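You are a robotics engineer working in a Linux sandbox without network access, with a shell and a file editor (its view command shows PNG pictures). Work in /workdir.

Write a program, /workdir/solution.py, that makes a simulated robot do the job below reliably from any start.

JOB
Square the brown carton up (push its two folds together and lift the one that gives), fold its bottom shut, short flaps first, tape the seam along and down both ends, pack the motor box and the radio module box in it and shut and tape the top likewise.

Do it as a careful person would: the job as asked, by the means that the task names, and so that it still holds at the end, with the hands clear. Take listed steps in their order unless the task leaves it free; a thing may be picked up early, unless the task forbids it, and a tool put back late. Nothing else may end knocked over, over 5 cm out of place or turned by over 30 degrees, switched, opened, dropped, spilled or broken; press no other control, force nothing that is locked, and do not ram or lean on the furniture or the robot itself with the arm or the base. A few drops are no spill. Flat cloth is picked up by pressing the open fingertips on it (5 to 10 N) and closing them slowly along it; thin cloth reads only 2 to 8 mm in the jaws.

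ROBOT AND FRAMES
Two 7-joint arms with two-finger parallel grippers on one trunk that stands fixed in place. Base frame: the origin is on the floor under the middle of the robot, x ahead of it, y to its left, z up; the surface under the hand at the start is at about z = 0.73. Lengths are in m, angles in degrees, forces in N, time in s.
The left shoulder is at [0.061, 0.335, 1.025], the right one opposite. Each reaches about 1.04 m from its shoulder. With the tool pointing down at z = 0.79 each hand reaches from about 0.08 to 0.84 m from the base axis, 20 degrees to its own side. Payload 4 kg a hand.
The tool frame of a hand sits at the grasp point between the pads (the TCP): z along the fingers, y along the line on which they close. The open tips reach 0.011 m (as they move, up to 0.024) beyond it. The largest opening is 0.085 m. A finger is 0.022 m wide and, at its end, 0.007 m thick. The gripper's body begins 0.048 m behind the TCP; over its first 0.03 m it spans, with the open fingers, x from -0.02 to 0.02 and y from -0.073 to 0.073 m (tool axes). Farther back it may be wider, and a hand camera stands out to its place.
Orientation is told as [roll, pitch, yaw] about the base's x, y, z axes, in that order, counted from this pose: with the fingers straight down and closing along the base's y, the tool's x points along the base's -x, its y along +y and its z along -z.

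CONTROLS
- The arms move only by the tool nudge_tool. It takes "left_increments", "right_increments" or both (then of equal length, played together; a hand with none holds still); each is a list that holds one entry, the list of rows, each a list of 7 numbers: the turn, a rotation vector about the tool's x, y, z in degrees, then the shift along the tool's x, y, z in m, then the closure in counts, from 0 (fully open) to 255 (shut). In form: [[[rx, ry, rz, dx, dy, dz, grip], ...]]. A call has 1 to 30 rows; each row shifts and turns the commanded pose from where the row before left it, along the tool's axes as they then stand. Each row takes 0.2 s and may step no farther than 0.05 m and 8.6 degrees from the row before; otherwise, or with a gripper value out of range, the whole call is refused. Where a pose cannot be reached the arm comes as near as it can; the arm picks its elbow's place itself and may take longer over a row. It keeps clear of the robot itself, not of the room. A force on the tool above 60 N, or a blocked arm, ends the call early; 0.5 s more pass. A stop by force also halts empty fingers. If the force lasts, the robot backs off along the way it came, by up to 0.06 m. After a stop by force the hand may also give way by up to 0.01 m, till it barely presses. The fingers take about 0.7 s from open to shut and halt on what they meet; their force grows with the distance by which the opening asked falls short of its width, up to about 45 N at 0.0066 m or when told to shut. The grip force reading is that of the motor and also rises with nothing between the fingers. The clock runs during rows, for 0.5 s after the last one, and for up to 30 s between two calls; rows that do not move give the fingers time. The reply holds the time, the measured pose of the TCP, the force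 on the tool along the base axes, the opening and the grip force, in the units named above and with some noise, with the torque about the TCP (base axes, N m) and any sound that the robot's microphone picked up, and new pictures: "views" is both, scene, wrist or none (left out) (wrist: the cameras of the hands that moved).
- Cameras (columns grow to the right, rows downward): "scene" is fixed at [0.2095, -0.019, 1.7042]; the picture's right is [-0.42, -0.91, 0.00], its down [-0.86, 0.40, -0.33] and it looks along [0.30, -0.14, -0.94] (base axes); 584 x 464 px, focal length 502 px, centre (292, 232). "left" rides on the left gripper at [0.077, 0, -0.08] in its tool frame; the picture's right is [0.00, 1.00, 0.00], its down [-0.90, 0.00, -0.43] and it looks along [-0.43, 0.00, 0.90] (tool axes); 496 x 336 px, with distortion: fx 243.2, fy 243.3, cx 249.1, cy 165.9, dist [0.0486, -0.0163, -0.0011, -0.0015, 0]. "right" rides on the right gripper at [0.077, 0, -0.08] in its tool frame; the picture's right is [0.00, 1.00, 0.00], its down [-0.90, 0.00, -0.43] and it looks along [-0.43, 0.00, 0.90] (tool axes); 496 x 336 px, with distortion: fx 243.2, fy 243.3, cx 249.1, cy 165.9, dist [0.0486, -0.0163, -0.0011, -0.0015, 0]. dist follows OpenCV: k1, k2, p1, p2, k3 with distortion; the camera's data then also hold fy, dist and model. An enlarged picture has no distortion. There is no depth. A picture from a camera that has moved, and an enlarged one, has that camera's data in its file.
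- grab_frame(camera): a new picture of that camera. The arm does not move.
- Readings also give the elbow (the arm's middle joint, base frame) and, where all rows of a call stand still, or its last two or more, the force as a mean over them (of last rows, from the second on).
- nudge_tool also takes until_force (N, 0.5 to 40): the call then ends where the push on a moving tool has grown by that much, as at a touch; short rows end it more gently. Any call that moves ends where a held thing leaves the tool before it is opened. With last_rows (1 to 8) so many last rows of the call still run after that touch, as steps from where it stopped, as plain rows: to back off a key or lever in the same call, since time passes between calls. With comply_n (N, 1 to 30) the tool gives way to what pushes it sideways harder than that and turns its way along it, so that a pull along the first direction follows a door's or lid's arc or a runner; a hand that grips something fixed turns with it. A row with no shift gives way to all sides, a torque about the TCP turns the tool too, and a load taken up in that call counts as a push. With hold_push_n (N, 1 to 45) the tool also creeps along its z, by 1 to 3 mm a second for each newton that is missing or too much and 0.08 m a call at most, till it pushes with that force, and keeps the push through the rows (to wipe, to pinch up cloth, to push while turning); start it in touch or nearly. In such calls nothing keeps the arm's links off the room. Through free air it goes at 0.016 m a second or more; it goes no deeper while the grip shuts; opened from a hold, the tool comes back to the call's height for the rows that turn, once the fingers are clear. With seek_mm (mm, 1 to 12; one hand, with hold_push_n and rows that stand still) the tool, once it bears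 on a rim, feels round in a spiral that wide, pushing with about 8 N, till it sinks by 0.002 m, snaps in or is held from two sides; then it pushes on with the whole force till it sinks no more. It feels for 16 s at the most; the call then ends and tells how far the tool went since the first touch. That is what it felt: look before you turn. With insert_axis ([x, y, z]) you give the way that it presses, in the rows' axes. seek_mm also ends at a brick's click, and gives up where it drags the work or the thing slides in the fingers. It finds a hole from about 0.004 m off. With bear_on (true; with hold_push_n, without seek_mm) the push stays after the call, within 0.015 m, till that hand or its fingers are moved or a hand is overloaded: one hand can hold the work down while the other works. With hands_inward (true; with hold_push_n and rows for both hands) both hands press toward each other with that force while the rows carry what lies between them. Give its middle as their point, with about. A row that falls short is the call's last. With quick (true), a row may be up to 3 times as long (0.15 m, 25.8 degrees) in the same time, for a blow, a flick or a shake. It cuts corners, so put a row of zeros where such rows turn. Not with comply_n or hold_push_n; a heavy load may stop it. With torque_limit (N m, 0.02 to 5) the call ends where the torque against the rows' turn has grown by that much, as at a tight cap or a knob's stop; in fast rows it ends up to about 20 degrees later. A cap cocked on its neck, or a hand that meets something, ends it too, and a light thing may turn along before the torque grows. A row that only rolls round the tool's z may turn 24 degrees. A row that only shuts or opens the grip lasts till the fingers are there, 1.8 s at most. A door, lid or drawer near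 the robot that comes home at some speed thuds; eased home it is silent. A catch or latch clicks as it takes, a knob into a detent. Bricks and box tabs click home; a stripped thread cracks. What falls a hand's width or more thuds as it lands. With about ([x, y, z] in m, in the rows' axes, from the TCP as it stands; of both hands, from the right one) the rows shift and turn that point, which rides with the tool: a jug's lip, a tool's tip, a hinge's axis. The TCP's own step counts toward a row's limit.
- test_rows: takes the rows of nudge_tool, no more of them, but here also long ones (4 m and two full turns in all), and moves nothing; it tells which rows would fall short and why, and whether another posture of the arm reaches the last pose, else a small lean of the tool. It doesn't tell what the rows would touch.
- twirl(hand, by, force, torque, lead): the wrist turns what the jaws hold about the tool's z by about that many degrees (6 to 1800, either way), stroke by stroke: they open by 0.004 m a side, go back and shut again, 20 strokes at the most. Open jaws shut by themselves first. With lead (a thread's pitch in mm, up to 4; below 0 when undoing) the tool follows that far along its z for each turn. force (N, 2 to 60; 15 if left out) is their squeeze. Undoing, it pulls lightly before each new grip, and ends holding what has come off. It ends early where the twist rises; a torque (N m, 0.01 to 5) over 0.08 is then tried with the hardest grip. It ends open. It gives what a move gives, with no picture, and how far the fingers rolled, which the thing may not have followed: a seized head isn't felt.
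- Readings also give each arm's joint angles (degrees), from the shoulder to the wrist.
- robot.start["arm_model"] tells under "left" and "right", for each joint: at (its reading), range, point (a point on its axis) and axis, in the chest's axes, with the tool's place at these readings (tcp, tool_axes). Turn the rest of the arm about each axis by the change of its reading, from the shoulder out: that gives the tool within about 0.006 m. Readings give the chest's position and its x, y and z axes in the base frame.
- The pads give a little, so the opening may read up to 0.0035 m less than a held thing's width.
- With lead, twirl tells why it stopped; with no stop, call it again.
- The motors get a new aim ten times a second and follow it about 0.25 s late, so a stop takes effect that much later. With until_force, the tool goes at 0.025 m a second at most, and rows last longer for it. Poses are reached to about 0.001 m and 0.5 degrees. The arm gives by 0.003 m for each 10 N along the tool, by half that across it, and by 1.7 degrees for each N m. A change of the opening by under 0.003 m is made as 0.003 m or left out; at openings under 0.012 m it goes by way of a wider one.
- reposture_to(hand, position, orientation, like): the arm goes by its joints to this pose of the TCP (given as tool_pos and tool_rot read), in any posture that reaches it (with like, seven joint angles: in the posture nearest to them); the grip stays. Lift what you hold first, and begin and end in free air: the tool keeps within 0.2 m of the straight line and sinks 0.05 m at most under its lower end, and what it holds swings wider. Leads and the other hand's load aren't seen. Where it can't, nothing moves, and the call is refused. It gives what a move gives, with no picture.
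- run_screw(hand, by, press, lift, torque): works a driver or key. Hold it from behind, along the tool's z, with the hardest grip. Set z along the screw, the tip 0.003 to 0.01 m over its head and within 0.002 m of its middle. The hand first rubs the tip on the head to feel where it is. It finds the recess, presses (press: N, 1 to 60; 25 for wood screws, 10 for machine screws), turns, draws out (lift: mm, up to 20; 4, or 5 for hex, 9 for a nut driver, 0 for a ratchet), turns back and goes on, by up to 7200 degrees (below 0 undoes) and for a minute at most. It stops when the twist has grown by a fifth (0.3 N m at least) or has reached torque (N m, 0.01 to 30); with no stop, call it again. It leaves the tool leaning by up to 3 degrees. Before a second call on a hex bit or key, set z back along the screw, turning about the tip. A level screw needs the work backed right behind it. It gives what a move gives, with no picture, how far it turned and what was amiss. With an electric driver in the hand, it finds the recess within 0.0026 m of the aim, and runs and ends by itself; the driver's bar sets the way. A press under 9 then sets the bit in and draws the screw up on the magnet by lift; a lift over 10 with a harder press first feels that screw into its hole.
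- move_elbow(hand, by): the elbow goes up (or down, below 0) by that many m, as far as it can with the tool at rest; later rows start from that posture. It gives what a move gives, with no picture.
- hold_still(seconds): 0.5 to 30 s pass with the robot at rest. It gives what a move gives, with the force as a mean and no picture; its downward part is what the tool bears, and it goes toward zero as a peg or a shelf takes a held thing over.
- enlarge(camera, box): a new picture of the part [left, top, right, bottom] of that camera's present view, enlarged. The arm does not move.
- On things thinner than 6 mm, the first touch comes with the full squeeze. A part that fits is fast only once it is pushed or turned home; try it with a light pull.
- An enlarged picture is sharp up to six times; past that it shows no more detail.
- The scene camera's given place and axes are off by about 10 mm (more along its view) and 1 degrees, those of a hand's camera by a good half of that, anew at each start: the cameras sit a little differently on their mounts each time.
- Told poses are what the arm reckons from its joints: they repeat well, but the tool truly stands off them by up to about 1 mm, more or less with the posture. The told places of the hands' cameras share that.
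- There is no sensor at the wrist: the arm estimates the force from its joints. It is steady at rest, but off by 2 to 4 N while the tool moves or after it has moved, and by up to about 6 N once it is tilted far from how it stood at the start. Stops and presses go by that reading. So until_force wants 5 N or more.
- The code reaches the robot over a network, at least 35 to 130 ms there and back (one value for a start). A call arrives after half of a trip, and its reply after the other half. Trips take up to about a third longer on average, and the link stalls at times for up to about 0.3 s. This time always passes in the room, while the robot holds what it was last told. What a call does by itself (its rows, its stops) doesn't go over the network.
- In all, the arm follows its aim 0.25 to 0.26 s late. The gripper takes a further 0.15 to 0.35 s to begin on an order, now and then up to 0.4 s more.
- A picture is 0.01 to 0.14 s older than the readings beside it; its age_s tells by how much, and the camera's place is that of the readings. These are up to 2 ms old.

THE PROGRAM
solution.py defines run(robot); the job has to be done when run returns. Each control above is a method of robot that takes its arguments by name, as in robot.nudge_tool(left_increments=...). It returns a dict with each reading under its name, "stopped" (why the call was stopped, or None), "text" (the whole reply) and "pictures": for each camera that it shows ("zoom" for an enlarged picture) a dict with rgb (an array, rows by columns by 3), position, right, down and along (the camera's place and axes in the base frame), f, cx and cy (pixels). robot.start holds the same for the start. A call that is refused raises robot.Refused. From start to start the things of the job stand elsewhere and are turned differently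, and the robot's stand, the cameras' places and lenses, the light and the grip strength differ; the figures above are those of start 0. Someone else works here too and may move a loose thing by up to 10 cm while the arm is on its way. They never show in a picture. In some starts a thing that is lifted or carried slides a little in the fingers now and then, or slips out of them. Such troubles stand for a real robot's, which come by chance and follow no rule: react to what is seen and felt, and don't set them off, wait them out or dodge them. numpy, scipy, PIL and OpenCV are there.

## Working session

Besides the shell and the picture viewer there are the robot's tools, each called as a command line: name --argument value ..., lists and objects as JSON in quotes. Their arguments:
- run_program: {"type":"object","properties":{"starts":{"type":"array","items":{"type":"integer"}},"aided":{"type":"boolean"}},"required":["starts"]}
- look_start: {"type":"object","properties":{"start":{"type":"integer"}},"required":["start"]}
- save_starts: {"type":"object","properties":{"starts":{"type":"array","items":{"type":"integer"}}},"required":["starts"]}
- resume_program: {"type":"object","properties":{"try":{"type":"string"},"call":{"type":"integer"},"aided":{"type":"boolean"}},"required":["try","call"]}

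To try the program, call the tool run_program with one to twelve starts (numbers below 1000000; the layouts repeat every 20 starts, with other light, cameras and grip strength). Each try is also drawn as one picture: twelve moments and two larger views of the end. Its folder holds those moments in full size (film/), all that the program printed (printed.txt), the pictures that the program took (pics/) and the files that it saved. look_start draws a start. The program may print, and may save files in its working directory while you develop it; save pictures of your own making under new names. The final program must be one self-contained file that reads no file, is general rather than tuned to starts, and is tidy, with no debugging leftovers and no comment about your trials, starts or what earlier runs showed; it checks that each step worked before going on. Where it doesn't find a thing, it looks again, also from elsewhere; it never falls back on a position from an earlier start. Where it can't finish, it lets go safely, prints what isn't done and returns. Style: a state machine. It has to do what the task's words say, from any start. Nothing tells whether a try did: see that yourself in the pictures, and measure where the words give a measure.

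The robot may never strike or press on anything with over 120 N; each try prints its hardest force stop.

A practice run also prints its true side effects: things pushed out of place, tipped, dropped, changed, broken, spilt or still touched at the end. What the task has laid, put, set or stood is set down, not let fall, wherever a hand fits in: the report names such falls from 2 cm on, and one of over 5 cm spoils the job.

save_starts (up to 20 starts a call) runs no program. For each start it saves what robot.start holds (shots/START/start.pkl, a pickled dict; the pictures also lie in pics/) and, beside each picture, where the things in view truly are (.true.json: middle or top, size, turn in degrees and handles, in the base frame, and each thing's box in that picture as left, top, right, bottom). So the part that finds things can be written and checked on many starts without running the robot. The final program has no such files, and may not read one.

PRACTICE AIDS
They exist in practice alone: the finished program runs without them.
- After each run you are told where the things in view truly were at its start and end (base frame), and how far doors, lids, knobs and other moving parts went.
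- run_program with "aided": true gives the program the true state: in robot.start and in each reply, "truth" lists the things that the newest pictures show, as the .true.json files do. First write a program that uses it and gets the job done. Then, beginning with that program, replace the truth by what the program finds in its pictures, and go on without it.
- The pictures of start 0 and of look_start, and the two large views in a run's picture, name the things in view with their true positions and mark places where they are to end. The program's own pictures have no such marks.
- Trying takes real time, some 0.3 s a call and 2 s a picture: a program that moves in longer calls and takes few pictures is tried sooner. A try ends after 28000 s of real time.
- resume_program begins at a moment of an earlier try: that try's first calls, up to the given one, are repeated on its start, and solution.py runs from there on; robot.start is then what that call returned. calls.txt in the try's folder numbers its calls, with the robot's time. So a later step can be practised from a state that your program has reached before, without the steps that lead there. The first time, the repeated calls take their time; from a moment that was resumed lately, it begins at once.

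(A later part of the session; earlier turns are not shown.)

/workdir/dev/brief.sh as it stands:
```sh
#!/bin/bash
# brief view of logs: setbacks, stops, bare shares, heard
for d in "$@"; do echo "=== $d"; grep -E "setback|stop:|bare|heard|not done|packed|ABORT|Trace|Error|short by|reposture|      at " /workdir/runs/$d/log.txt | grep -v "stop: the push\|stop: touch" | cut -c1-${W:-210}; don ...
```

run_program --starts '[24,25,29,31,33,36,37,39]' --aided true

```text
start 24: the program ran to its end; ended at 1006 s after 587 calls; force stops 0; side effects: none; picture: runs/082_start24/film.png
truly, at the start (base frame, m): brown carton middle [0.507, -0.187, 0.732], turned -113.0 degrees; motor box middle [0.402, 0.012, 0.75], turned 140.0 degrees; brown carton inside top [0.468, -0.17, 0.803], turned -113.0 degrees; radio module box middle [0.572, 0.041, 0.746], turned -52.0 degrees; brown carton back top flap middle [0.53, -0.348, 0.741], turned to 0.0 degrees (shut 90.0, open 0.0); brown carton back wall middle [0.453, -0.316, 0.741], turned to 178.0 degrees (shut 90.0, open 0.0); brown carton back bottom flap middle [0.376, -0.283, 0.741], turned to 0.0 degrees (shut 90.0, open 0.0); brown carton front top flap middle [0.584, -0.219, 0.732], turned to 0.0 degrees (shut 90.0, open 0.0); brown carton right bottom flap middle [0.367, -0.313, 0.734], turned to -0.0 degrees (shut 90.0, open 0.0); brown carton left top flap middle [0.592, -0.19, 0.738], turned to 0.0 degrees (shut 90.0, open 0.0); red tape gun middle [0.493, -0.527, 0.759], turned -4.0 degrees; brown carton left wall middle [0.519, -0.159, 0.738], turned to 2.0 degrees (shut 90.0, open 0.0); brown carton front bottom flap middle [0.43, -0.154, 0.732], turned to 0.0 degrees (shut 90.0,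 open 0.0); brown carton left bottom flap middle [0.445, -0.128, 0.738], turned to 0.0 degrees (shut 90.0, open 0.0); carton leaflet middle [0.794, -0.288, 0.863], turned -84.0 degrees; folded orange t-shirt middle [0.44, 0.318, 0.761], turned -89.0 degrees
truly, at the end (base frame, m): brown carton middle [0.45, -0.008, 0.78], turned 16.0 degrees; red tape gun middle [0.489, -0.523, 0.759], turned -5.0 degrees; brown carton back top flap middle [0.479, -0.112, 0.828], turned to 90.0 degrees (shut 90.0, open 0.0); brown carton back wall middle [0.489, -0.146, 0.78], turned to 90.1 degrees (shut 90.0, open 0.0); brown carton left top flap middle [0.406, -0.095, 0.824], turned to 89.9 degrees (shut 90.0, open 0.0); brown carton left wall middle [0.371, -0.105, 0.78], turned to 89.9 degrees (shut 90.0, open 0.0); brown carton right top flap middle [0.533, -0.059, 0.824], turned to 89.9 degrees (shut 90.0, open 0.0); brown carton front top flap middle [0.459, -0.043, 0.828], turned to 90.3 degrees (shut 90.0, open 0.0); carton leaflet middle [0.794, -0.288, 0.863], turned -84.0 degrees; brown carton right wall middle [0.567, -0.05, 0.78], turned to 89.9 degrees (shut 90.0, open 0.0)
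truly, parts that move: brown carton back top flap turns from 90 (shut) to 0 (open) degrees: 0 at the start, -0.4 to 90.3 on the way, 90 at the end; brown carton back wall turns from 90 (shut) to 0 (open) degrees: 178 at the start, 45 to 178 on the way, 90.1 at the end; brown carton back bottom flap turns from 90 (shut) to 0 (open) degrees: 0 at the start, 0 to 90.3 on the way, 90 at the end; brown carton front top flap turns from 90 (shut) to 0 (open) degrees: 0 at the start, -0.9 to 90.3 on the way, 90.3 at the end; brown carton right bottom flap turns from 90 (shut) to 0 (open) degrees: -0 at the start, -0 to 113.1 on the way, 89.7 at the end; brown carton left top flap turns from 90 (shut) to 0 (open) degrees: 0 at the start, 0 to 114.8 on the way, 89.9 at the end; brown carton left wall turns from 90 (shut) to 0 (open) degrees: 2 at the start, 2 to 135 on the way, 89.9 at the end; brown carton front bottom flap turns from 90 (shut) to 0 (open) degrees: 0 at the start, 0 to 90.3 on the way, 90 at the end

start 25: the program ran to its end; ended at 1019 s after 577 calls; force stops 0; side effects: none; picture: runs/082_start25/film.png
truly, at the start (base frame, m): brown carton middle [0.5, -0.119, 0.732], turned -77.0 degrees; motor box middle [0.599, 0.222, 0.75], turned 98.0 degrees; brown carton inside top [0.459, -0.129, 0.803], turned -77.0 degrees; radio module box middle [0.47, 0.084, 0.746], turned -9.0 degrees; brown carton back bottom flap middle [0.451, -0.274, 0.741], turned to 0.0 degrees (shut 90.0, open 0.0); brown carton back wall middle [0.533, -0.255, 0.741], turned to 178.0 degrees (shut 90.0, open 0.0); folded orange t-shirt middle [0.44, 0.418, 0.761], turned -89.0 degrees; red tape gun middle [0.461, -0.476, 0.759], turned 23.0 degrees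; brown carton back top flap middle [0.614, -0.235, 0.741], turned to 0.0 degrees (shut 90.0, open 0.0); brown carton front bottom flap middle [0.418, -0.138, 0.732], turned to 0.0 degrees (shut 90.0, open 0.0); folded orange t-shirt middle [0.443, 0.422, 0.74], turned -91.0 degrees; brown carton left bottom flap middle [0.415, -0.108, 0.738], turned to 0.0 degrees (shut 90.0, open 0.0); brown carton left wall middle [0.493, -0.089, 0.738], turned to 2.0 degrees (shut 90.0, open 0.0); brown carton front top flap middle [0.582, -0.099, 0.732], turned to 0.0 degrees (shut 90.0, open 0.0); brown carton left top flap middle [0.571, -0.071, 0.738], turned to 0.0 degrees (shut 90.0, open 0.0); carton leaflet middle [0.745, -0.115, 0.863], turned -80.0 degrees
truly, at the end (base frame, m): brown carton middle [0.431, 0.019, 0.78], turned 18.0 degrees; red tape gun middle [0.463, -0.474, 0.759], turned 23.0 degrees; brown carton back top flap middle [0.467, -0.083, 0.828], turned to 90.1 degrees (shut 90.0, open 0.0); brown carton back wall middle [0.478, -0.117, 0.78], turned to 91.4 degrees (shut 90.0, open 0.0); brown carton left top flap middle [0.391, -0.069, 0.824], turned to 89.9 degrees (shut 90.0, open 0.0); brown carton left wall middle [0.357, -0.081, 0.78], turned to 88.6 degrees (shut 90.0, open 0.0); brown carton right top flap middle [0.517, -0.03, 0.824], turned to 89.9 degrees (shut 90.0, open 0.0); brown carton front top flap middle [0.442, -0.015, 0.828], turned to 90.2 degrees (shut 90.0, open 0.0)
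truly, parts that move: brown carton back bottom flap turns from 90 (shut) to 0 (open) degrees: 0 at the start, 0 to 90 on the way, 90 at the end; brown carton back wall turns from 90 (shut) to 0 (open) degrees: 178 at the start, 45 to 178 on the way, 91.4 at the end; brown carton back top flap turns from 90 (shut) to 0 (open) degrees: 0 at the start, -0.7 to 90.3 on the way, 90.1 at the end; brown carton front bottom flap turns from 90 (shut) to 0 (open) degrees: 0 at the start, 0 to 90.1 on the way, 90 at the end; brown carton left bottom flap turns from 90 (shut) to 0 (open) degrees: 0 at the start, 0 to 116.5 on the way, 89.7 at the end; brown carton left wall turns from 90 (shut) to 0 (open) degrees: 2 at the start, 2 to 135 on the way, 88.6 at the end; brown carton front top flap turns from 90 (shut) to 0 (open) degrees: 0 at the start, -0.3 to 90.3 on the way, 90.2 at the end; brown carton left top flap turns from 90 (shut) to 0 (open) degrees: 0 at the start, 0 to 115.7 on the way, 89.9 at the end

start 29: the program ran to its end; ended at 933 s after 554 calls; force stops 0; side effects: none; picture: runs/082_start29/film.png
truly, at the start (base frame, m): brown carton middle [0.475, 0.038, 0.732], turned -99.0 degrees; motor box middle [0.573, 0.195, 0.75], turned -92.0 degrees; brown carton inside top [0.434, 0.045, 0.803], turned -99.0 degrees; radio module box middle [0.465, 0.263, 0.746], turned -168.0 degrees; folded orange t-shirt middle [0.54, 0.468, 0.761], turned -89.0 degrees; folded orange t-shirt middle [0.543, 0.472, 0.74], turned -91.0 degrees; brown carton back bottom flap middle [0.369, -0.086, 0.741], turned to 0.0 degrees (shut 90.0, open 0.0); brown carton right bottom flap middle [0.368, -0.117, 0.734], turned to -0.0 degrees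 (shut 90.0, open 0.0); brown carton back wall middle [0.452, -0.1, 0.741], turned to 178.0 degrees (shut 90.0, open 0.0); brown carton front bottom flap middle [0.392, 0.052, 0.732], turned to 0.0 degrees (shut 90.0, open 0.0); brown carton left bottom flap middle [0.401, 0.081, 0.738], turned to 0.0 degrees (shut 90.0, open 0.0); brown carton left wall middle [0.48, 0.068, 0.738], turned to 2.0 degrees (shut 90.0, open 0.0); brown carton back top flap middle [0.535, -0.114, 0.741], turned to 0.0 degrees (shut 90.0, open 0.0); brown carton front top flap middle [0.558, 0.024, 0.732], turned to 0.0 degrees (shut 90.0, open 0.0); brown carton left top flap middle [0.559, 0.054, 0.738], turned to 0.0 degrees (shut 90.0, open 0.0)
truly, at the end (base frame, m): brown carton middle [0.473, 0.131, 0.78], turned 14.0 degrees; folded orange t-shirt middle [0.54, 0.468, 0.761], turned -89.0 degrees; red tape gun middle [0.574, -0.447, 0.759], turned 8.0 degrees; folded orange t-shirt middle [0.543, 0.472, 0.74], turned -91.0 degrees; brown carton front top flap middle [0.482, 0.096, 0.828], turned to 90.3 degrees (shut 90.0, open 0.0); brown carton right top flap middle [0.556, 0.078, 0.824], turned to 89.9 degrees (shut 90.0, open 0.0); brown carton left top flap middle [0.428, 0.046, 0.824], turned to 89.9 degrees (shut 90.0, open 0.0); brown carton back top flap middle [0.502, 0.027, 0.828], turned to 90.1 degrees (shut 90.0, open 0.0); brown carton right wall middle [0.591, 0.087, 0.78], turned to 88.9 degrees (shut 90.0, open 0.0); brown carton front bottom flap middle [0.482, 0.096, 0.732], turned to 90.0 degrees (shut 90.0, open 0.0); brown carton left wall middle [0.393, 0.036, 0.78], turned to 88.9 degrees (shut 90.0, open 0.0)
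truly, parts that move: brown carton back bottom flap turns from 90 (shut) to 0 (open) degrees: 0 at the start, 0 to 90.3 on the way, 90 at the end; brown carton right bottom flap turns from 90 (shut) to 0 (open) degrees: -0 at the start, -0 to 117.6 on the way, 89.7 at the end; brown carton back wall turns from 90 (shut) to 0 (open) degrees: 178 at the start, 45 to 178 on the way, 91.1 at the end; brown carton front bottom flap turns from 90 (shut) to 0 (open) degrees: 0 at the start, 0 to 90.3 on the way, 90 at the end; brown carton left bottom flap turns from 90 (shut) to 0 (open) degrees: 0 at the start, 0 to 111.9 on the way, 89.7 at the end; brown carton left wall turns from 90 (shut) to 0 (open) degrees: 2 at the start, 2 to 135 on the way, 88.9 at the end; brown carton back top flap turns from 90 (shut) to 0 (open) degrees: 0 at the start, 0 to 90.3 on the way, 90.1 at the end; brown carton front top flap turns from 90 (shut) to 0 (open) degrees: 0 at the start, 0 to 90.3 on the way, 90.3 at the end

start 31: the program ran to its end; ended at 947 s after 558 calls; force stops 0; side effects: none; picture: runs/082_start31/film.png
truly, at the start (base frame, m): brown carton middle [0.541, -0.207, 0.732], turned -121.0 degrees; motor box middle [0.458, 0.008, 0.75], turned 136.0 degrees; brown carton inside top [0.505, -0.185, 0.803], turned -121.0 degrees; radio module box middle [0.446, 0.127, 0.746], turned 0.0 degrees; brown carton back wall middle [0.468, -0.326, 0.741], turned to 178.0 degrees (shut 90.0, open 0.0); brown carton back top flap middle [0.54, -0.37, 0.741], turned to 0.0 degrees (shut 90.0, open 0.0); brown carton back bottom flap middle [0.397, -0.282, 0.741], turned to 0.0 degrees (shut 90.0, open 0.0); brown carton right bottom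 flap middle [0.384, -0.31, 0.734], turned to -0.0 degrees (shut 90.0, open 0.0); brown carton left bottom flap middle [0.489, -0.139, 0.738], turned to 0.0 degrees (shut 90.0, open 0.0); folded orange t-shirt middle [0.49, 0.318, 0.761], turned -89.0 degrees; brown carton front bottom flap middle [0.47, -0.163, 0.732], turned to 0.0 degrees (shut 90.0, open 0.0); red tape gun middle [0.493, -0.563, 0.759], turned -16.0 degrees; folded orange t-shirt middle [0.493, 0.322, 0.74], turned -91.0 degrees; brown carton left wall middle [0.557, -0.181, 0.738], turned to 2.0 degrees (shut 90.0, open 0.0); brown carton front top flap middle [0.613, -0.25, 0.732], turned to 0.0 degrees (shut 90.0, open 0.0); brown carton left top flap middle [0.625, -0.223, 0.738], turned to 0.0 degrees (shut 90.0, open 0.0)
truly, at the end (base frame, m): brown carton middle [0.478, -0.009, 0.78], turned 13.0 degrees; folded orange t-shirt middle [0.49, 0.318, 0.761], turned -89.0 degrees; folded orange t-shirt middle [0.493, 0.322, 0.74], turned -91.0 degrees; brown carton back top flap middle [0.506, -0.113, 0.828], turned to 89.9 degrees (shut 90.0, open 0.0); brown carton back wall middle [0.513, -0.148, 0.78], turned to 91.7 degrees (shut 90.0, open 0.0); brown carton left top flap middle [0.431, -0.092, 0.824], turned to 89.9 degrees (shut 90.0, open 0.0); red tape gun middle [0.496, -0.56, 0.759], turned -16.0 degrees; brown carton left wall middle [0.397, -0.101, 0.78], turned to 88.3 degrees (shut 90.0, open 0.0); brown carton right top flap middle [0.561, -0.065, 0.824], turned to 89.9 degrees (shut 90.0, open 0.0); brown carton front top flap middle [0.486, -0.044, 0.828], turned to 90.3 degrees (shut 90.0, open 0.0); brown carton right wall middle [0.595, -0.057, 0.78], turned to 88.3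 degrees (shut 90.0, open 0.0); carton leaflet middle [0.825, -0.299, 0.863], turned -94.0 degrees
truly, parts that move: brown carton back wall turns from 90 (shut) to 0 (open) degrees: 178 at the start, 45 to 178 on the way, 91.7 at the end; brown carton back top flap turns from 90 (shut) to 0 (open) degrees: 0 at the start, -0.3 to 90.3 on the way, 89.9 at the end; brown carton back bottom flap turns from 90 (shut) to 0 (open) degrees: 0 at the start, 0 to 90.3 on the way, 90 at the end; brown carton right bottom flap turns from 90 (shut) to 0 (open) degrees: -0 at the start, -0 to 116.8 on the way, 89.7 at the end; brown carton left bottom flap turns from 90 (shut) to 0 (open) degrees: 0 at the start, 0 to 112.2 on the way, 89.7 at the end; brown carton front bottom flap turns from 90 (shut) to 0 (open) degrees: 0 at the start, 0 to 90.3 on the way, 90 at the end; brown carton left wall turns from 90 (shut) to 0 (open) degrees: 2 at the start, 2 to 135 on the way, 88.3 at the end; brown carton front top flap turns from 90 (shut) to 0 (open) degrees: 0 at the start, -0.5 to 90.4 on the way, 90.3 at the end

start 33: the program ran to its end; ended at 962 s after 577 calls; force stops 0; side effects: none; picture: runs/082_start33/film.png
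truly, at the start (base frame, m): brown carton middle [0.483, -0.02, 0.732], turned 7.0 degrees; motor box middle [0.35, 0.134, 0.75], turned -154.0 degrees; brown carton inside top [0.488, -0.062, 0.803], turned 7.0 degrees; radio module box middle [0.458, 0.15, 0.746], turned -137.0 degrees; brown carton left bottom flap middle [0.463, -0.103, 0.738], turned to 0.0 degrees (shut 90.0, open 0.0); brown carton front bottom flap middle [0.493, -0.103, 0.732], turned to 0.0 degrees (shut 90.0, open 0.0); brown carton back bottom flap middle [0.632, -0.086, 0.741], turned to 0.0 degrees (shut 90.0, open 0.0); brown carton left wall middle [0.453, -0.024, 0.738], turned to 2.0 degrees (shut 90.0, open 0.0); brown carton back wall middle [0.622, -0.002, 0.741], turned to 178.0 degrees (shut 90.0, open 0.0); brown carton left top flap middle [0.443, 0.056, 0.738], turned to 0.0 degrees (shut 90.0, open 0.0); brown carton front top flap middle [0.473, 0.063, 0.732], turned to 0.1 degrees (shut 90.0, open 0.0); carton leaflet middle [0.825, -0.133, 0.863], turned -101.0 degrees; brown carton back top flap middle [0.611, 0.081, 0.741], turned to 0.0 degrees (shut 90.0, open 0.0); brown carton right top flap middle [0.642, 0.081, 0.734], turned to -0.0 degrees (shut 90.0, open 0.0); red tape gun middle [0.486, -0.428, 0.759], turned 21.0 degrees; folded orange t-shirt middle [0.49, 0.368, 0.761], turned -89.0 degrees
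truly, at the end (base frame, m): brown carton middle [0.466, 0.061, 0.78], turned 14.0 degrees; folded orange t-shirt middle [0.49, 0.368, 0.761], turned -89.0 degrees; red tape gun middle [0.488, -0.421, 0.759], turned 20.0 degrees; folded orange t-shirt middle [0.493, 0.372, 0.74], turned -91.0 degrees; brown carton back top flap middle [0.493, -0.044, 0.828], turned to 90.1 degrees (shut 90.0, open 0.0); brown carton back wall middle [0.502, -0.078, 0.78], turned to 90.1 degrees (shut 90.0, open 0.0); brown carton front top flap middle [0.475, 0.026, 0.828], turned to 90.3 degrees (shut 90.0, open 0.0); brown carton left top flap middle [0.42, -0.025, 0.824], turned to 89.9 degrees (shut 90.0, open 0.0); brown carton right top flap middle [0.548, 0.008, 0.824], turned to 89.9 degrees (shut 90.0, open 0.0); brown carton left wall middle [0.386, -0.034, 0.78], turned to 89.9 degrees (shut 90.0, open 0.0)
truly, parts that move: brown carton left bottom flap turns from 90 (shut) to 0 (open) degrees: 0 at the start, 0 to 116.6 on the way, 89.7 at the end; brown carton front bottom flap turns from 90 (shut) to 0 (open) degrees: 0 at the start, -0.4 to 90.3 on the way, 90 at the end; brown carton back bottom flap turns from 90 (shut) to 0 (open) degrees: 0 at the start, 0 to 90.3 on the way, 90 at the end; brown carton left wall turns from 90 (shut) to 0 (open) degrees: 2 at the start, 2 to 135 on the way, 89.9 at the end; brown carton back wall turns from 90 (shut) to 0 (open) degrees: 178 at the start, 45 to 178 on the way, 90.1 at the end; brown carton left top flap turns from 90 (shut) to 0 (open) degrees: 0 at the start, 0 to 117.3 on the way, 89.9 at the end; brown carton front top flap turns from 90 (shut) to 0 (open) degrees: 0.1 at the start, -0.7 to 90.3 on the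 way, 90.3 at the end; brown carton back top flap turns from 90 (shut) to 0 (open) degrees: 0 at the start, -0.2 to 90.3 on the way, 90.1 at the end

start 36: the program ran to its end; ended at 923 s after 547 calls; force stops 0; side effects: none; picture: runs/082_start36/film.png
truly, at the start (base frame, m): brown carton middle [0.416, -0.008, 0.732], turned -79.0 degrees; motor box middle [0.421, 0.269, 0.75], turned 26.0 degrees; brown carton inside top [0.375, -0.016, 0.803], turned -79.0 degrees; radio module box middle [0.568, 0.176, 0.746], turned -102.0 degrees; brown carton back top flap middle [0.524, -0.13, 0.741], turned to 0.0 degrees (shut 90.0, open 0.0); brown carton back wall middle [0.442, -0.145, 0.741], turned to 178.0 degrees (shut 90.0, open 0.0); folded orange t-shirt middle [0.44, 0.468, 0.761], turned -89.0 degrees; brown carton front top flap middle [0.499, 0.008, 0.732], turned to 0.0 degrees (shut 90.0, open 0.0); brown carton left top flap middle [0.489, 0.037, 0.738], turned to 0.0 degrees (shut 90.0, open 0.0); folded orange t-shirt middle [0.443, 0.472, 0.74], turned -91.0 degrees; brown carton left wall middle [0.411, 0.022, 0.738], turned to 2.0 degrees (shut 90.0, open 0.0); brown carton back bottom flap middle [0.36, -0.161, 0.741], turned to 0.0 degrees (shut 90.0, open 0.0); carton leaflet middle [0.792, -0.021, 0.863], turned -87.0 degrees; red tape gun middle [0.532, -0.338, 0.759], turned 6.0 degrees; brown carton front bottom flap middle [0.334, -0.023, 0.732], turned to 0.0 degrees (shut 90.0, open 0.0); brown carton left bottom flap middle [0.332, 0.007, 0.738], turned to 0.0 degrees (shut 90.0, open 0.0)
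truly, at the end (base frame, m): brown carton middle [0.468, 0.132, 0.78], turned 15.0 degrees; folded orange t-shirt middle [0.44, 0.468, 0.761], turned -89.0 degrees; red tape gun middle [0.532, -0.336, 0.759], turned 6.0 degrees; brown carton front top flap middle [0.478, 0.097, 0.828], turned to 90.3 degrees (shut 90.0, open 0.0); brown carton right top flap middle [0.552, 0.08, 0.824], turned to 90.0 degrees (shut 90.0, open 0.0); brown carton left top flap middle [0.424, 0.045, 0.824], turned to 90.0 degrees (shut 90.0, open 0.0); brown carton back top flap middle [0.498, 0.028, 0.828], turned to 90.2 degrees (shut 90.0, open 0.0); brown carton right wall middle [0.586, 0.09, 0.78], turned to 89.5 degrees (shut 90.0, open 0.0); brown carton front bottom flap middle [0.478, 0.097, 0.732], turned to 90.0 degrees (shut 90.0, open 0.0); brown carton left wall middle [0.39, 0.035, 0.78], turned to 89.5 degrees (shut 90.0, open 0.0)
truly, parts that move: brown carton back top flap turns from 90 (shut) to 0 (open) degrees: 0 at the start, 0 to 90.3 on the way, 90.2 at the end; brown carton back wall turns from 90 (shut) to 0 (open) degrees: 178 at the start, 45 to 178 on the way, 90.5 at the end; brown carton front top flap turns from 90 (shut) to 0 (open) degrees: 0 at the start, 0 to 90.3 on the way, 90.3 at the end; brown carton left top flap turns from 90 (shut) to 0 (open) degrees: 0 at the start, 0 to 115.8 on the way, 90 at the end; brown carton left wall turns from 90 (shut) to 0 (open) degrees: 2 at the start, 2 to 135 on the way, 89.5 at the end; brown carton back bottom flap turns from 90 (shut) to 0 (open) degrees: 0 at the start, 0 to 90.3 on the way, 90 at the end; brown carton front bottom flap turns from 90 (shut) to 0 (open) degrees: 0 at the start, 0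 to 90.3 on the way, 90 at the end; brown carton left bottom flap turns from 90 (shut) to 0 (open) degrees: 0 at the start, 0 to 115.2 on the way, 89.7 at the end

start 37: the program ran to its end; ended at 719 s after 428 calls; force stops 0; side effects: none; picture: runs/082_start37/film.png
truly, at the start (base frame, m): brown carton middle [0.472, -0.1, 0.732], turned -104.0 degrees; motor box middle [0.602, 0.108, 0.75], turned 134.0 degrees; brown carton inside top [0.431, -0.09, 0.803], turned -104.0 degrees; radio module box middle [0.651, -0.065, 0.746], turned 104.0 degrees; brown carton back top flap middle [0.519, -0.256, 0.741], turned to 0.0 degrees (shut 90.0, open 0.0); red tape gun middle [0.583, -0.444, 0.759], turned 10.0 degrees; brown carton back wall middle [0.438, -0.236, 0.741], turned to 178.0 degrees (shut 90.0, open 0.0); brown carton back bottom flap middle [0.356, -0.215, 0.741], turned to 0.0 degrees (shut 90.0, open 0.0); brown carton front top flap middle [0.553, -0.12, 0.732], turned to 0.0 degrees (shut 90.0, open 0.0); brown carton left top flap middle [0.556, -0.09, 0.738], turned to 0.0 degrees (shut 90.0, open 0.0); brown carton left wall middle [0.479, -0.071, 0.738], turned to 2.0 degrees (shut 90.0, open 0.0); brown carton front bottom flap middle [0.39, -0.079, 0.732], turned to 0.0 degrees (shut 90.0, open 0.0); folded orange t-shirt middle [0.49, 0.368, 0.761], turned -89.0 degrees; brown carton left bottom flap middle [0.401, -0.051, 0.738], turned to 0.0 degrees (shut 90.0, open 0.0); folded orange t-shirt middle [0.493, 0.372, 0.74], turned -91.0 degrees; carton leaflet middle [0.872, -0.166, 0.863], turned -91.0 degrees
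truly, at the end (base frame, m): brown carton middle [0.428, 0.018, 0.849], turned -162.0 degrees; motor box middle [0.669, 0.492, 0.75], turned 0.0 degrees; brown carton inside top [0.45, -0.05, 0.891], turned -162.0 degrees; radio module box middle [0.768, 0.554, 0.746], turned -180.0 degrees; brown carton back bottom flap middle [0.464, -0.097, 0.924], turned to 40.7 degrees (shut 90.0, open 0.0); brown carton front bottom flap middle [0.435, -0.004, 0.924], turned to 41.1 degrees (shut 90.0, open 0.0); brown carton back wall middle [0.472, -0.119, 0.849], turned to 90.4 degrees (shut 90.0, open 0.0); brown carton right bottom flap middle [0.387, -0.071, 0.896], turned to 86.1 degrees (shut 90.0, open 0.0); brown carton left bottom flap middle [0.513, -0.03, 0.896], turned to 86.2 degrees (shut 90.0, open 0.0); brown carton right wall middle [0.353, -0.082, 0.849], turned to 89.6 degrees (shut 90.0, open 0.0); red tape gun middle [0.513, -0.196, 0.779], turned -7.0 degrees; brown carton left wall middle [0.547, -0.019, 0.849], turned to 89.6 degrees (shut 90.0, open 0.0); brown carton right top flap middle [0.353, -0.082, 0.769], turned to 0.1 degrees (shut 90.0, open 0.0); brown carton left top flap middle [0.547, -0.019, 0.769], turned to 0.0 degrees (shut 90.0, open 0.0); brown carton front top flap middle [0.428, 0.017, 0.765], turned to 1.7 degrees (shut 90.0, open 0.0)
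truly, parts that move: brown carton back top flap turns from 90 (shut) to 0 (open) degrees: 0 at the start, -1.9 to 1 on the way, -0.2 at the end; brown carton back wall turns from 90 (shut) to 0 (open) degrees: 178 at the start, 45 to 178 on the way, 90.4 at the end; brown carton back bottom flap turns from 90 (shut) to 0 (open) degrees: 0 at the start, 0 to 83.2 on the way, 40.7 at the end; brown carton front top flap turns from 90 (shut) to 0 (open) degrees: 0 at the start, 0 to 2.2 on the way, 1.7 at the end; brown carton left top flap turns from 90 (shut) to 0 (open) degrees: 0 at the start, 0 to 0 on the way, 0 at the end; brown carton left wall turns from 90 (shut) to 0 (open) degrees: 2 at the start, 2 to 135 on the way, 89.6 at the end; brown carton front bottom flap turns from 90 (shut) to 0 (open) degrees: 0 at the start, 0 to 83.9 on the way, 41.1 at the end; brown carton left bottom flap turns from 90 (shut) to 0 (open) degrees: 0 at the start, 0 to 112.7 on the way, 86.2 at the end

start 39: the program ran to its end; ended at 1082 s after 649 calls; force stops 0; side effects: none; picture: runs/082_start39/film.png
truly, at the start (base frame, m): brown carton middle [0.49, -0.163, 0.732], turned -91.0 degrees; motor box middle [0.572, 0.093, 0.75], turned -132.0 degrees; brown carton inside top [0.448, -0.162, 0.803], turned -91.0 degrees; radio module box middle [0.394, 0.05, 0.746], turned 6.0 degrees; brown carton back wall middle [0.488, -0.303, 0.741], turned to 178.0 degrees (shut 90.0, open 0.0); brown carton back top flap middle [0.572, -0.304, 0.741], turned to 0.0 degrees (shut 90.0, open 0.0); red tape gun middle [0.518, -0.477, 0.759], turned 10.0 degrees; brown carton back bottom flap middle [0.405, -0.301, 0.741], turned to 0.0 degrees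 (shut 90.0, open 0.0); brown carton front top flap middle [0.574, -0.164, 0.732], turned to 0.0 degrees (shut 90.0, open 0.0); brown carton left top flap middle [0.571, -0.134, 0.738], turned to 0.0 degrees (shut 90.0, open 0.0); brown carton left wall middle [0.491, -0.133, 0.738], turned to 2.0 degrees (shut 90.0, open 0.0); brown carton left bottom flap middle [0.411, -0.132, 0.738], turned to 0.0 degrees (shut 90.0, open 0.0); brown carton front bottom flap middle [0.407, -0.162, 0.732], turned to 0.0 degrees (shut 90.0, open 0.0); carton leaflet middle [0.834, -0.264, 0.863], turned -92.0 degrees; folded orange t-shirt middle [0.49, 0.368, 0.761], turned -89.0 degrees; folded orange t-shirt middle [0.493, 0.372, 0.74], turned -91.0 degrees
truly, at the end (base frame, m): brown carton middle [0.466, 0.04, 0.78], turned 15.0 degrees; folded orange t-shirt middle [0.49, 0.368, 0.761], turned -89.0 degrees; folded orange t-shirt middle [0.493, 0.372, 0.74], turned -91.0 degrees; red tape gun middle [0.52, -0.472, 0.759], turned 9.0 degrees; brown carton back top flap middle [0.498, -0.063, 0.828], turned to 90.1 degrees (shut 90.0, open 0.0); brown carton back wall middle [0.507, -0.097, 0.78], turned to 91.6 degrees (shut 90.0, open 0.0); brown carton left top flap middle [0.422, -0.045, 0.824], turned to 89.9 degrees (shut 90.0, open 0.0); brown carton left wall middle [0.388, -0.055, 0.78], turned to 88.4 degrees (shut 90.0, open 0.0); brown carton front top flap middle [0.475, 0.006, 0.828], turned to 90.3 degrees (shut 90.0, open 0.0); brown carton right top flap middle [0.551, -0.012, 0.824], turned to 89.9 degrees (shut 90.0, open 0.0)
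truly, parts that move: brown carton back wall turns from 90 (shut) to 0 (open) degrees: 178 at the start, 45 to 178 on the way, 91.6 at the end; brown carton back top flap turns from 90 (shut) to 0 (open) degrees: 0 at the start, -0.5 to 90.3 on the way, 90.1 at the end; brown carton back bottom flap turns from 90 (shut) to 0 (open) degrees: 0 at the start, 0 to 90 on the way, 90 at the end; brown carton front top flap turns from 90 (shut) to 0 (open) degrees: 0 at the start, -1.5 to 90.3 on the way, 90.3 at the end; brown carton left top flap turns from 90 (shut) to 0 (open) degrees: 0 at the start, 0 to 114.6 on the way, 89.9 at the end; brown carton left wall turns from 90 (shut) to 0 (open) degrees: 2 at the start, 2 to 135 on the way, 88.4 at the end; brown carton left bottom flap turns from 90 (shut) to 0 (open) degrees: 0 at the start, 0 to 112 on the way, 89.7 at the end; brown carton front bottom flap turns from 90 (shut) to 0 (open) degrees: 0 at the start, 0 to 90.1 on the way, 90 at the end
```

```bash
cd /workdir; W=150 dev/brief.sh 082_start{24,25,29,31,33,36,39} | grep -v "bare 0.0 \|stopped in row 3 (right\|heard: snap"; sed -n '/^tape the seam/,$p' runs/082_start37/log.txt | cut -c1-200 | head -70
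```

```text
=== 082_start24
   heard {'rip': 14, 'snap': 1}
   heard {'rip': 14, 'snap': 1}
the carton is packed and taped
=== 082_start25
      [54] stop: stopped in row 4 (left hand): the held thing left the tool; the commanded pose is now the measured one
      at [('clear', 1400), ('park_box', 1372), ('put_down', 1297)] (array([0.619, 0.336, 0.868]), [6, 43, 13, 77, -10, 60, 8]) (array([ 0.45, -0.37,  
setback: a thing slipped out of the fingers
      [104] stop: stopped in row 7 (left hand): the force on the tool changed by as much as was asked; the commanded pose now lies on the row's line
   heard {'rip': 15, 'snap': 1}
      [420] stop: stopped in row 6 (left hand): the force on the tool changed by as much as was asked; the commanded pose now lies on the row's line
   heard {'rip': 14, 'snap': 1}
the carton is packed and taped
=== 082_start29
      [80] stop: stopped in row 7 (left hand): the force on the tool changed by as much as was asked; the commanded pose now lies on the row's line
   heard {'snap': 2, 'rip': 14}
      bare 0.21 cos [0.49, 0.49]
   heard {'snap': 1, 'rip': 14}
the carton is packed and taped
=== 082_start31
   heard {'snap': 1, 'rip': 14}
   heard {'snap': 1, 'rip': 16}
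the carton is packed and taped
=== 082_start33
   heard {'snap': 1, 'rip': 15}
   heard {'snap': 1, 'rip': 14}
the carton is packed and taped
=== 082_start36
   heard {'snap': 1, 'rip': 14}
   heard {'snap': 1, 'rip': 14}
the carton is packed and taped
=== 082_start39
   heard {'snap': 1, 'rip': 14}
      [347] stop: stopped in row 7 (left hand): the force on the tool changed by as much as was asked; the commanded pose now lies on the row's line
      [383] heard: thud
      [383] stop: stopped in row 6 (left hand): the held thing left the tool; the commanded pose is now the measured one
      at [('pack', 1676), ('travel', 277), ('sweep', 261)] (array([0.555, 0.146, 0.972]), [21, 32, 2, 75, -1, 72, -25]) (array([ 0.575, -0.191,  1.082
setback: a thing slipped out of the fingers
      [426] stop: stopped in row 2 (left hand): the force on the tool changed by as much as was asked; the commanded pose now lies on the row's line
      at [('pack', 1669), ('pick_box', 1358), ('take', 1284)] (array([0.565, 0.119, 0.858]), [18, 38, 0, 89, -8, 45, -19]) (array([ 0.465, -0.355,  1.
setback: a hand met something on its way down
      [464] stop: stopped in row 7 (left hand): the force on the tool changed by as much as was asked; the commanded pose now lies on the row's line
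   heard {'snap': 1, 'rip': 15}
the carton is packed and taped
tape the seam
   [227] t=406 [33, 10, 11, 103, -32, 52, -110] [17, 22, 16, 86, -35, 81, -69]
   [230] saw upturned carton [ 0.446 -0.01 ] 12.8 [90. 34. 70. 13. 70.] q=0.84 moved 39 err [-0.3 -2.4] -1.2 BBF31 BTF-2 BW91 FBF13 FTF2 LBF83 LTF0 LW89 RBF86 RTF0 RW89 (1.5s)
      [237] carry_carton l lag [-0.  2.  0.] F [-6.  2.  2.] r lag [ 2. -7. -0.] F [ 3. -5. -6.]
      [240] carry_carton l lag [-1.  2.  1.] F [-7.  4.  4.] r lag [ 1. -7. -0.] F [ 5. -4. -6.]
   [248] saw upturned carton [ 0.451 -0.053] 17.7 [89. 32. 70. 15. 70.] q=0.86 moved 3 err [-0.4 -1.2] -0.3 BBF30 BTF-0 BW91 FBF13 FTF0 LBF83 LTF0 LW89 RBF85 RTF0 (0.2s)
   heard {}
fold the long flaps
   [248] t=447 [12, 31, 3, 68, -33, 90, -72] [2, 29, 5, 70, -31, 95, -62]
   [251] saw upturned carton [ 0.451 -0.052] 18.0 [89. 32. 60. 17. 60.] q=0.86 moved 0 err [-0.3 -0.8] -0.0 BBF30 BTF-0 BW91 FBF13 FTF0 LBF83 LTF0 LW89 RBF85 RTF0 (2.8s)
      [255] confirm upturned carton 448/481
      [261] fold l lag [ 1. -1.  6.] F [-2. -2.  8.]
      [262] fold_long l lag [ 2. -2.  5.] F [-1. -5.  8.] r lag [ 0. -1.  4.] F [3. 1. 6.]
tape the seam
   [264] t=476 [37, 8, 12, 105, -31, 49, -116] [9, 23, 5, 84, -31, 81, -69]
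   [267] saw upturned carton [ 0.449 -0.052] 17.9 [90. 43. 69. 43. 70.] q=0.91 moved 2 err [-1.  -1.4] -0.1 BBF41 BTF-0 BW90 FBF41 FTF2 LBF86 LTF0 LW90 RBF86 RTF0 RW90 (1.6s)
   [274] saw tape gun [ 0.541 -0.469] 10.1 [] q=0.84 moved 51 err [ 1.4 -0.4] 0.1  (0.3s)
   [276] saw tape gun [ 0.539 -0.47 ] 9.6 [] q=0.78 moved 2 err [-0.6 -0.9] -0.4  (0.3s)
      [281] confirm tape gun 137/142
      [286] seat [-1.4  0.6  1.2] -10.8 roller [5.3 0.6 4. ] true centre [ 44.1 -16.9  -8.6]
        [294] roller [  19. -128. -130.] 35 FR [ 4.2  2.5 -9.4] Mz 0.2 FL [-3. -3.  0.] w 0.022 J6 100 
        [301] roller [ 125. -130.  -50.] 80 FR [  3.7   0.9 -10. ] Mz -0.12 FL [-4. -1. -1.] w 0.022 J6 116 
      [302] confirm upturned carton 160/167
      [303] seat [ 3.9  1.6 -0.2] -3.4 roller [13.7  1.6 26.9] true centre [ 49.1 -17.2  -4. ]
      at [('tape', 1525), ('run_gun', 1596)] (array([0.466, 0.143, 1.141]), [6, 15, 9, 83, -39, 88, -79]) (array([ 0.608, -0.136,  1.037]), [-9, 71, -4, 53, -79, 116, -45])
setback: the tape gun has slid in the fingers
      [305] seat [3.9 1.5 0.3] -3.7 roller [13.6  1.5 26.5] true centre [ 49.1 -17.3  -3.9]
      [306] right hand out of reach, approached as far as the arm can: row 6 (row 6: joint 6 at its end (1 is at the shoulder); short by 0.007 m and 2.0 degrees)
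      [306] joints right [-22, 87, -77, 27, 2, 117, -58] elbow [0.444, -0.501, 1.047]
      [308] right hand out of reach, approached as far as the arm can: row 2 (row 2: joint 6 at its end (1 is at the shoulder); short by 0.01 m and 5.0 degrees)
      [308] joints right [-23, 85, -67, 28, -3, 117, -53] elbow [0.4408, -0.5042, 1.0659]
      [310] right hand out of reach, approached as far as the arm can: row 1 (row 1: joint 6 at its end (1 is at the shoulder); short by 0.014 m and 4.0 degrees)
      [310] joints right [-23, 85, -71, 29, 0, 117, -53] elbow [0.4399, -0.5069, 1.0609]
setback: an arm could not follow its path
      [312] seat [ 3.5  1.2 -0.1] -3.3 roller [13.3  1.2 27.2] true centre [ 48.9 -18.   -4. ]
      [313] right hand out of reach, approached as far as the arm can: row 1 (row 1: joint 6 at its end (1 is at the shoulder); short by 0.015 m and 4.0 degrees)
      [313] joints right [-23, 85, -70, 29, 1, 117, -52] elbow [0.44, -0.507, 1.064]
setback: an arm could not follow its path
      [314] stop: stopped in row 11 (right hand): the force on the tool changed by as much as was asked; the commanded pose now lies on the row's li
      [314] joints right [-23, 87, -68, 29, 2, 116, -48] elbow [0.4411, -0.508, 1.0461]
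      [314] release r lag [0. 0. 0.] F [ 3.  2. -9.]
      [315] joints right [-23, 88, -68, 29, 2, 116, -49] elbow [0.441, -0.5069, 1.0447]
      [316] right hand out of reach, approached as far as the arm can: row 4 (row 4: joint 6 at its end (1 is at the shoulder); short by 0.02 m and 1.0 degrees)
      [316] joints right [-24, 82, -68, 29, -2, 117, -53] elbow [0.436, -0.51, 1.083]
setback: an arm could not follow its path
      [317] joints right [-24, 82, -73, 30, 0, 117, -56] elbow [0.4331, -0.514, 1.0871]
tape the seam
   [325] t=566 [-5, 11, 1, 90, 0, 77, 36] [-25, 13, -24, 90, 5, 77, 30]
   [329] saw upturned carton [ 0.449 -0.051] 17.9 [90. 42. 70. 43. 70.] q=0.92 moved 1 err [-0.7 -0.8] -0.1 BBF41 BTF-0 BW90 FBF41 FTF2 LBF86 LTF0 LW90 RBF86 RTF0 (2.0s)
   [337] saw tape gun [ 0.54 -0.47] 10.2 [] q=0.00 moved 0 err [  75.4 -262.5] 17.2  (0.2s)
      [346] right hand out of reach, approached as far as the arm can: row 6 (row 6: the arm would meet the other arm; short by 0.038 m and 6.0 degrees)
      at [('tape', 1524), ('pick_gun', 1563), ('see_gun', 1538)] (array([ 0.466, -0.014,  1.091]), [30, 32, -20, 55, 11, 93, 57]) (array([ 0.459, -0.181,  1.015]), [34, 23, 12, 84, 3, 80, 52])
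setback: an arm could not follow its path
tape the seam
   [353] t=608 [-5, 11, 1, 90, 0, 77, 36] [14, 12, 25, 91, -5, 78, 42]
   [358] saw upturned carton [ 0.449 -0.051] 18.0 [89. 42. 70. 43. 70.] q=0.86 moved 0 err [-0.8 -0.8] 0.0 BBF41 BTF-0 BW90 FBF41 FTF2 LBF86 LTF0 LW90 RBF86 RTF0 RW90 (2.1s)
   [365] saw tape gun [ 0.54 -0.47] 10.2 [] q=0.00 moved 0 err [  75.4 -262.5] 17.2  (0.2s)
      [373] right hand out of reach, approached as far as the arm can: row 6 (row 6: the arm would meet the other arm; short by 0.038 m and 6.0 degrees)
      at [('tape', 1524), ('pick_gun', 1563), ('see_gun', 1538)] (array([ 0.466, -0.015,  1.09 ]), [31, 32, -17, 55, 9, 93, 58]) (array([ 0.459, -0.181,  1.013]), [39, 23, 21, 84, 0, 80, 56])
setback: an arm could not follow its path
tape the seam
   [380] t=646 [-2, 11, 3, 90, 0, 77, 37] [22, 12, 36, 91, -7, 78, 44]
   [386] saw upturned carton [ 0.449 -0.052] 17.7 [90. 42. 69. 43. 70.] q=0.86 moved 1 err [-1.  -1.5] -0.3 BBF41 BTF-0 BW90 FBF41 FTF2 LBF86 LTF0 LW90 RBF86 RTF0 RW90 (2.0s)
   [393] saw tape gun [ 0.54 -0.47] 10.2 [] q=0.00 moved 0 err [  75.4 -262.5] 17.2  (0.2s)
      [401] right hand out of reach, approached as far as the arm can: row 6 (row 6: the arm would meet the other arm; short by 0.037 m and 6.0 degrees)
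      at [('tape', 1524), ('pick_gun', 1563), ('see_gun', 1538)] (array([ 0.465, -0.015,  1.09 ]), [33, 31, -14, 55, 7, 92, 59]) (array([ 0.459, -0.18 ,  1.014]), [36, 23, 15, 84, 2, 79, 53])
setback: an arm could not follow its path
tape the seam
   [408] t=688 [0, 11, 7, 90, -1, 78, 37] [16, 11, 28, 91, -5, 77, 42]
   [413] saw upturned carton [ 0.449 -0.052] 17.8 [90. 42. 70. 43. 70.] q=0.88 moved 0 err [-0.8 -1.1] -0.2 BBF41 BTF-0 BW90 FBF41 FTF2 LBF86 LTF0 LW90 RBF86 RTF0 RW90 (1.8s)
```

```bash
cd /workdir && sed -n '/^fold the short/,/^tape the seam/p' runs/082_start37/log.txt | cut -c1-200 | head -20; grep -n "snap" runs/082_start29/log.txt | cut -c1-200; sed -n '/^pack/,/^fold the short/p' runs/082_start39/log.txt | grep -v "joints\|^   \[.*\] t=" | cut -c1-220 | head -50
```

```text
fold the short flaps
   [188] t=328 [11, 31, 0, 70, -32, 87, -71] [3, 30, 5, 72, -31, 93, -60]
   [191] saw upturned carton [ 0.449 -0.051] 12.9 [94.  3.  1.  5.  4.] q=0.85 moved 0 err [-0.6  0.1] -0.1 BBF0 BTF0 BW86 FBF0 FTF0 LBF0 LTF0 LW94 RBF0 RTF0 RW94 (0.8s)
      [201] confirm upturned carton 255/263
fold the long flaps
   [205] t=359 [30, 36, -3, 65, -11, 74, -42] [26, 21, -32, 94, 25, 73, 127]
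   [212] saw upturned carton [ 0.455 -0.048] 14.6 [87. -1. 60.  8. 60.] q=0.81 moved 7 err [-0.5  1.1] 0.6 BBF0 BTF1 BW93 FBF0 FTF0 LBF58 LTF0 LW87 RBF62 RTF0 RW87 (2.7s)
      [216] confirm upturned carton 484/556
tape the seam
62:      [248] heard: snap, rip
68:      [267] heard: snap
69:        [267] roller [-112.    2.  -42.] 57 FR [-7.1 -2.1  1.7] Mz 1.35 FL [ 1. -2. 15.] w 0.0223 J6 96 snap
71:   heard {'snap': 2, 'rip': 14}
140:      [516] heard: snap
141:        [516] roller [-111.    1.  -43.] 57 FR [-5.  -1.9  0.4] Mz 1.29 FL [ 1. -3. 15.] w 0.0228 J6 95 snap
143:   heard {'snap': 1, 'rip': 14}
pack the boxes
   [321] saw upright carton [ 0.48  -0.028] 13.4 [91.  2.  1.  1.  0.] q=0.94 moved 0 err [1.1 1.6] -0.6 BBF90 BTF1 BW92 FBF90 FTF1 LBF90 LTF0 LW88 RBF90 RTF0 RW88 (0.2s)
   inside {} {'radio module box': array([296., 422.,  16.]), 'motor box': array([267., 308.,  20.])}
   [330] saw radio module box [0.669 0.452] -90.5 [] q=1.00 moved 1 err [-0.5  0.9] -0.5  (0.1s)
   [333] saw radio module box [0.669 0.451] -90.4 [] q=0.99 moved 1 err [-0.5  0.2] -0.4  (0.1s)
      [333] confirm radio module box 85/85
      [344] confirm upright carton 168/193
      [347] stop: stopped in row 7 (left hand): the force on the tool changed by as much as was asked; the commanded pose now lies on the row's line
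pack the boxes
   [361] saw upright carton [ 0.48  -0.028] 13.6 [91.  1.  1.  1.  0.] q=0.94 moved 0 err [1.  1.8] -0.4 BBF90 BTF1 BW92 FBF90 FTF0 LBF90 LTF0 LW88 RBF90 RTF0 RW88 (0.2s)
   inside {'radio module box': np.float64(0.04359216907128241)} {'radio module box': array([42., -1., 23.]), 'motor box': array([269., 307.,  20.])}
   [372] saw motor box [0.669 0.333] -0.0 [] q=0.80 moved 2 err [-0.5  0.4] -1.0  (0.1s)
   [376] saw motor box [0.67  0.332] 0.3 [] q=0.86 moved 2 err [ 1.4 -1.1] -0.7  (0.1s)
      [376] confirm motor box 69/69
      [383] heard: thud
      [383] stop: stopped in row 6 (left hand): the held thing left the tool; the commanded pose is now the measured one
      at [('pack', 1676), ('travel', 277), ('sweep', 261)] (array([0.555, 0.146, 0.972]), [21, 32, 2, 75, -1, 72, -25]) (array([ 0.575, -0.191,  1.082]), [0, 42, 4, 46, -32, 107, -61])
setback: a thing slipped out of the fingers
pack the boxes
   [394] saw upright carton [ 0.48  -0.028] 13.5 [91.  1.  1.  1.  0.] q=0.94 moved 0 err [1.2 1.8] -0.5 BBF90 BTF1 BW92 FBF90 FTF0 LBF90 LTF0 LW88 RBF90 RTF0 RW88 (0.2s)
   inside {'radio module box': np.float64(0.043270112202723233)} {'radio module box': array([42., -1., 23.]), 'motor box': array([ 96., 130.,  20.])}
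   [405] saw motor box [0.669 0.333] -0.0 [] q=0.00 moved 0 err [125.5 212.4] -6.0  (0.1s)
   [420] saw motor box [0.544 0.121] 5.9 [] q=0.96 moved 7 err [1.2 0.5] -0.1  (0.1s)
   [423] saw motor box [0.544 0.121] 5.9 [] q=0.98 moved 1 err [ 1.  -0.4] -0.1  (0.1s)
      [423] confirm motor box 67/67
      [425] take l lag [14. -4. 33.] F [-0.  5. 48.]
      [426] stop: stopped in row 2 (left hand): the force on the tool changed by as much as was asked; the commanded pose now lies on the row's line
      at [('pack', 1669), ('pick_box', 1358), ('take', 1284)] (array([0.565, 0.119, 0.858]), [18, 38, 0, 89, -8, 45, -19]) (array([ 0.465, -0.355,  1.09 ]), [-18, 14, -19, 82, 4, 83, 104])
setback: a hand met something on its way down
pack the boxes
   [437] saw upright carton [ 0.482 -0.026] 9.7 [91.  0.  1.  2. -1.] q=0.90 moved 3 err [0.3 1.7] -0.3 BBF90 BTF1 BW92 FBF90 FTF1 LBF90 LTF0 LW88 RBF90 RTF-0 RW88 (0.2s)
   inside {'radio module box': np.float64(0.04355895087830505)} {'radio module box': array([42.,  0., 23.]), 'motor box': array([ 85., 135.,  20.])}
   [449] saw motor box [0.543 0.121] 5.9 [] q=0.69 moved 1 err [-0.2  0.4] -0.1  (0.3s)
   [453] saw motor box [0.543 0.12 ] 6.0 [] q=0.84 moved 1 err [ 0.4 -0.6] 0.0  (0.1s)
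      [453] confirm motor box 69/69
      [461] confirm upright carton 188/211
      [464] stop: stopped in row 7 (left hand): the force on the tool changed by as much as was asked; the commanded pose now lies on the row's line
pack the boxes
   [474] saw upright carton [ 0.482 -0.03 ] 3.9 [91.  2. -0. -1. -0.] q=0.95 moved 4 err [0.1 1.2] -0.1 BBF90 BTF1 BW92 FBF90 FTF-2 LBF90 LTF-0 LW88 RBF90 RTF-1 RW88 (0.2s)
      [482] carry_carton l lag [ 1.  4. -0.] F [-3. 10.  1.] r lag [ 1. -4.  0.] F [ -2. -11.  -1.]
      [486] carry_carton l lag [1. 4. 1.] F [-6. 10.  6.] r lag [ 2. -4.  1.] F [ 0. -9.  2.]
   [494] saw upright carton [ 0.481 -0.029] 13.7 [91.  1. -0. -1.  0.] q=0.94 moved 2 err [0.9 1.8] -0.3 BBF90 BTF1 BW92 FBF90 FTF-2 LBF90 LTF-0 LW88 RBF90 RTF-1 RW88 (0.2s)
   inside {'radio module box': np.float64(0.042927927510889995), 'motor box': np.float64(-0.04323467549449071)} {'radio module box': array([42.,  1., 23.]), 'motor box': array([-44.,   1.,  27.])}
fold the short flaps
```

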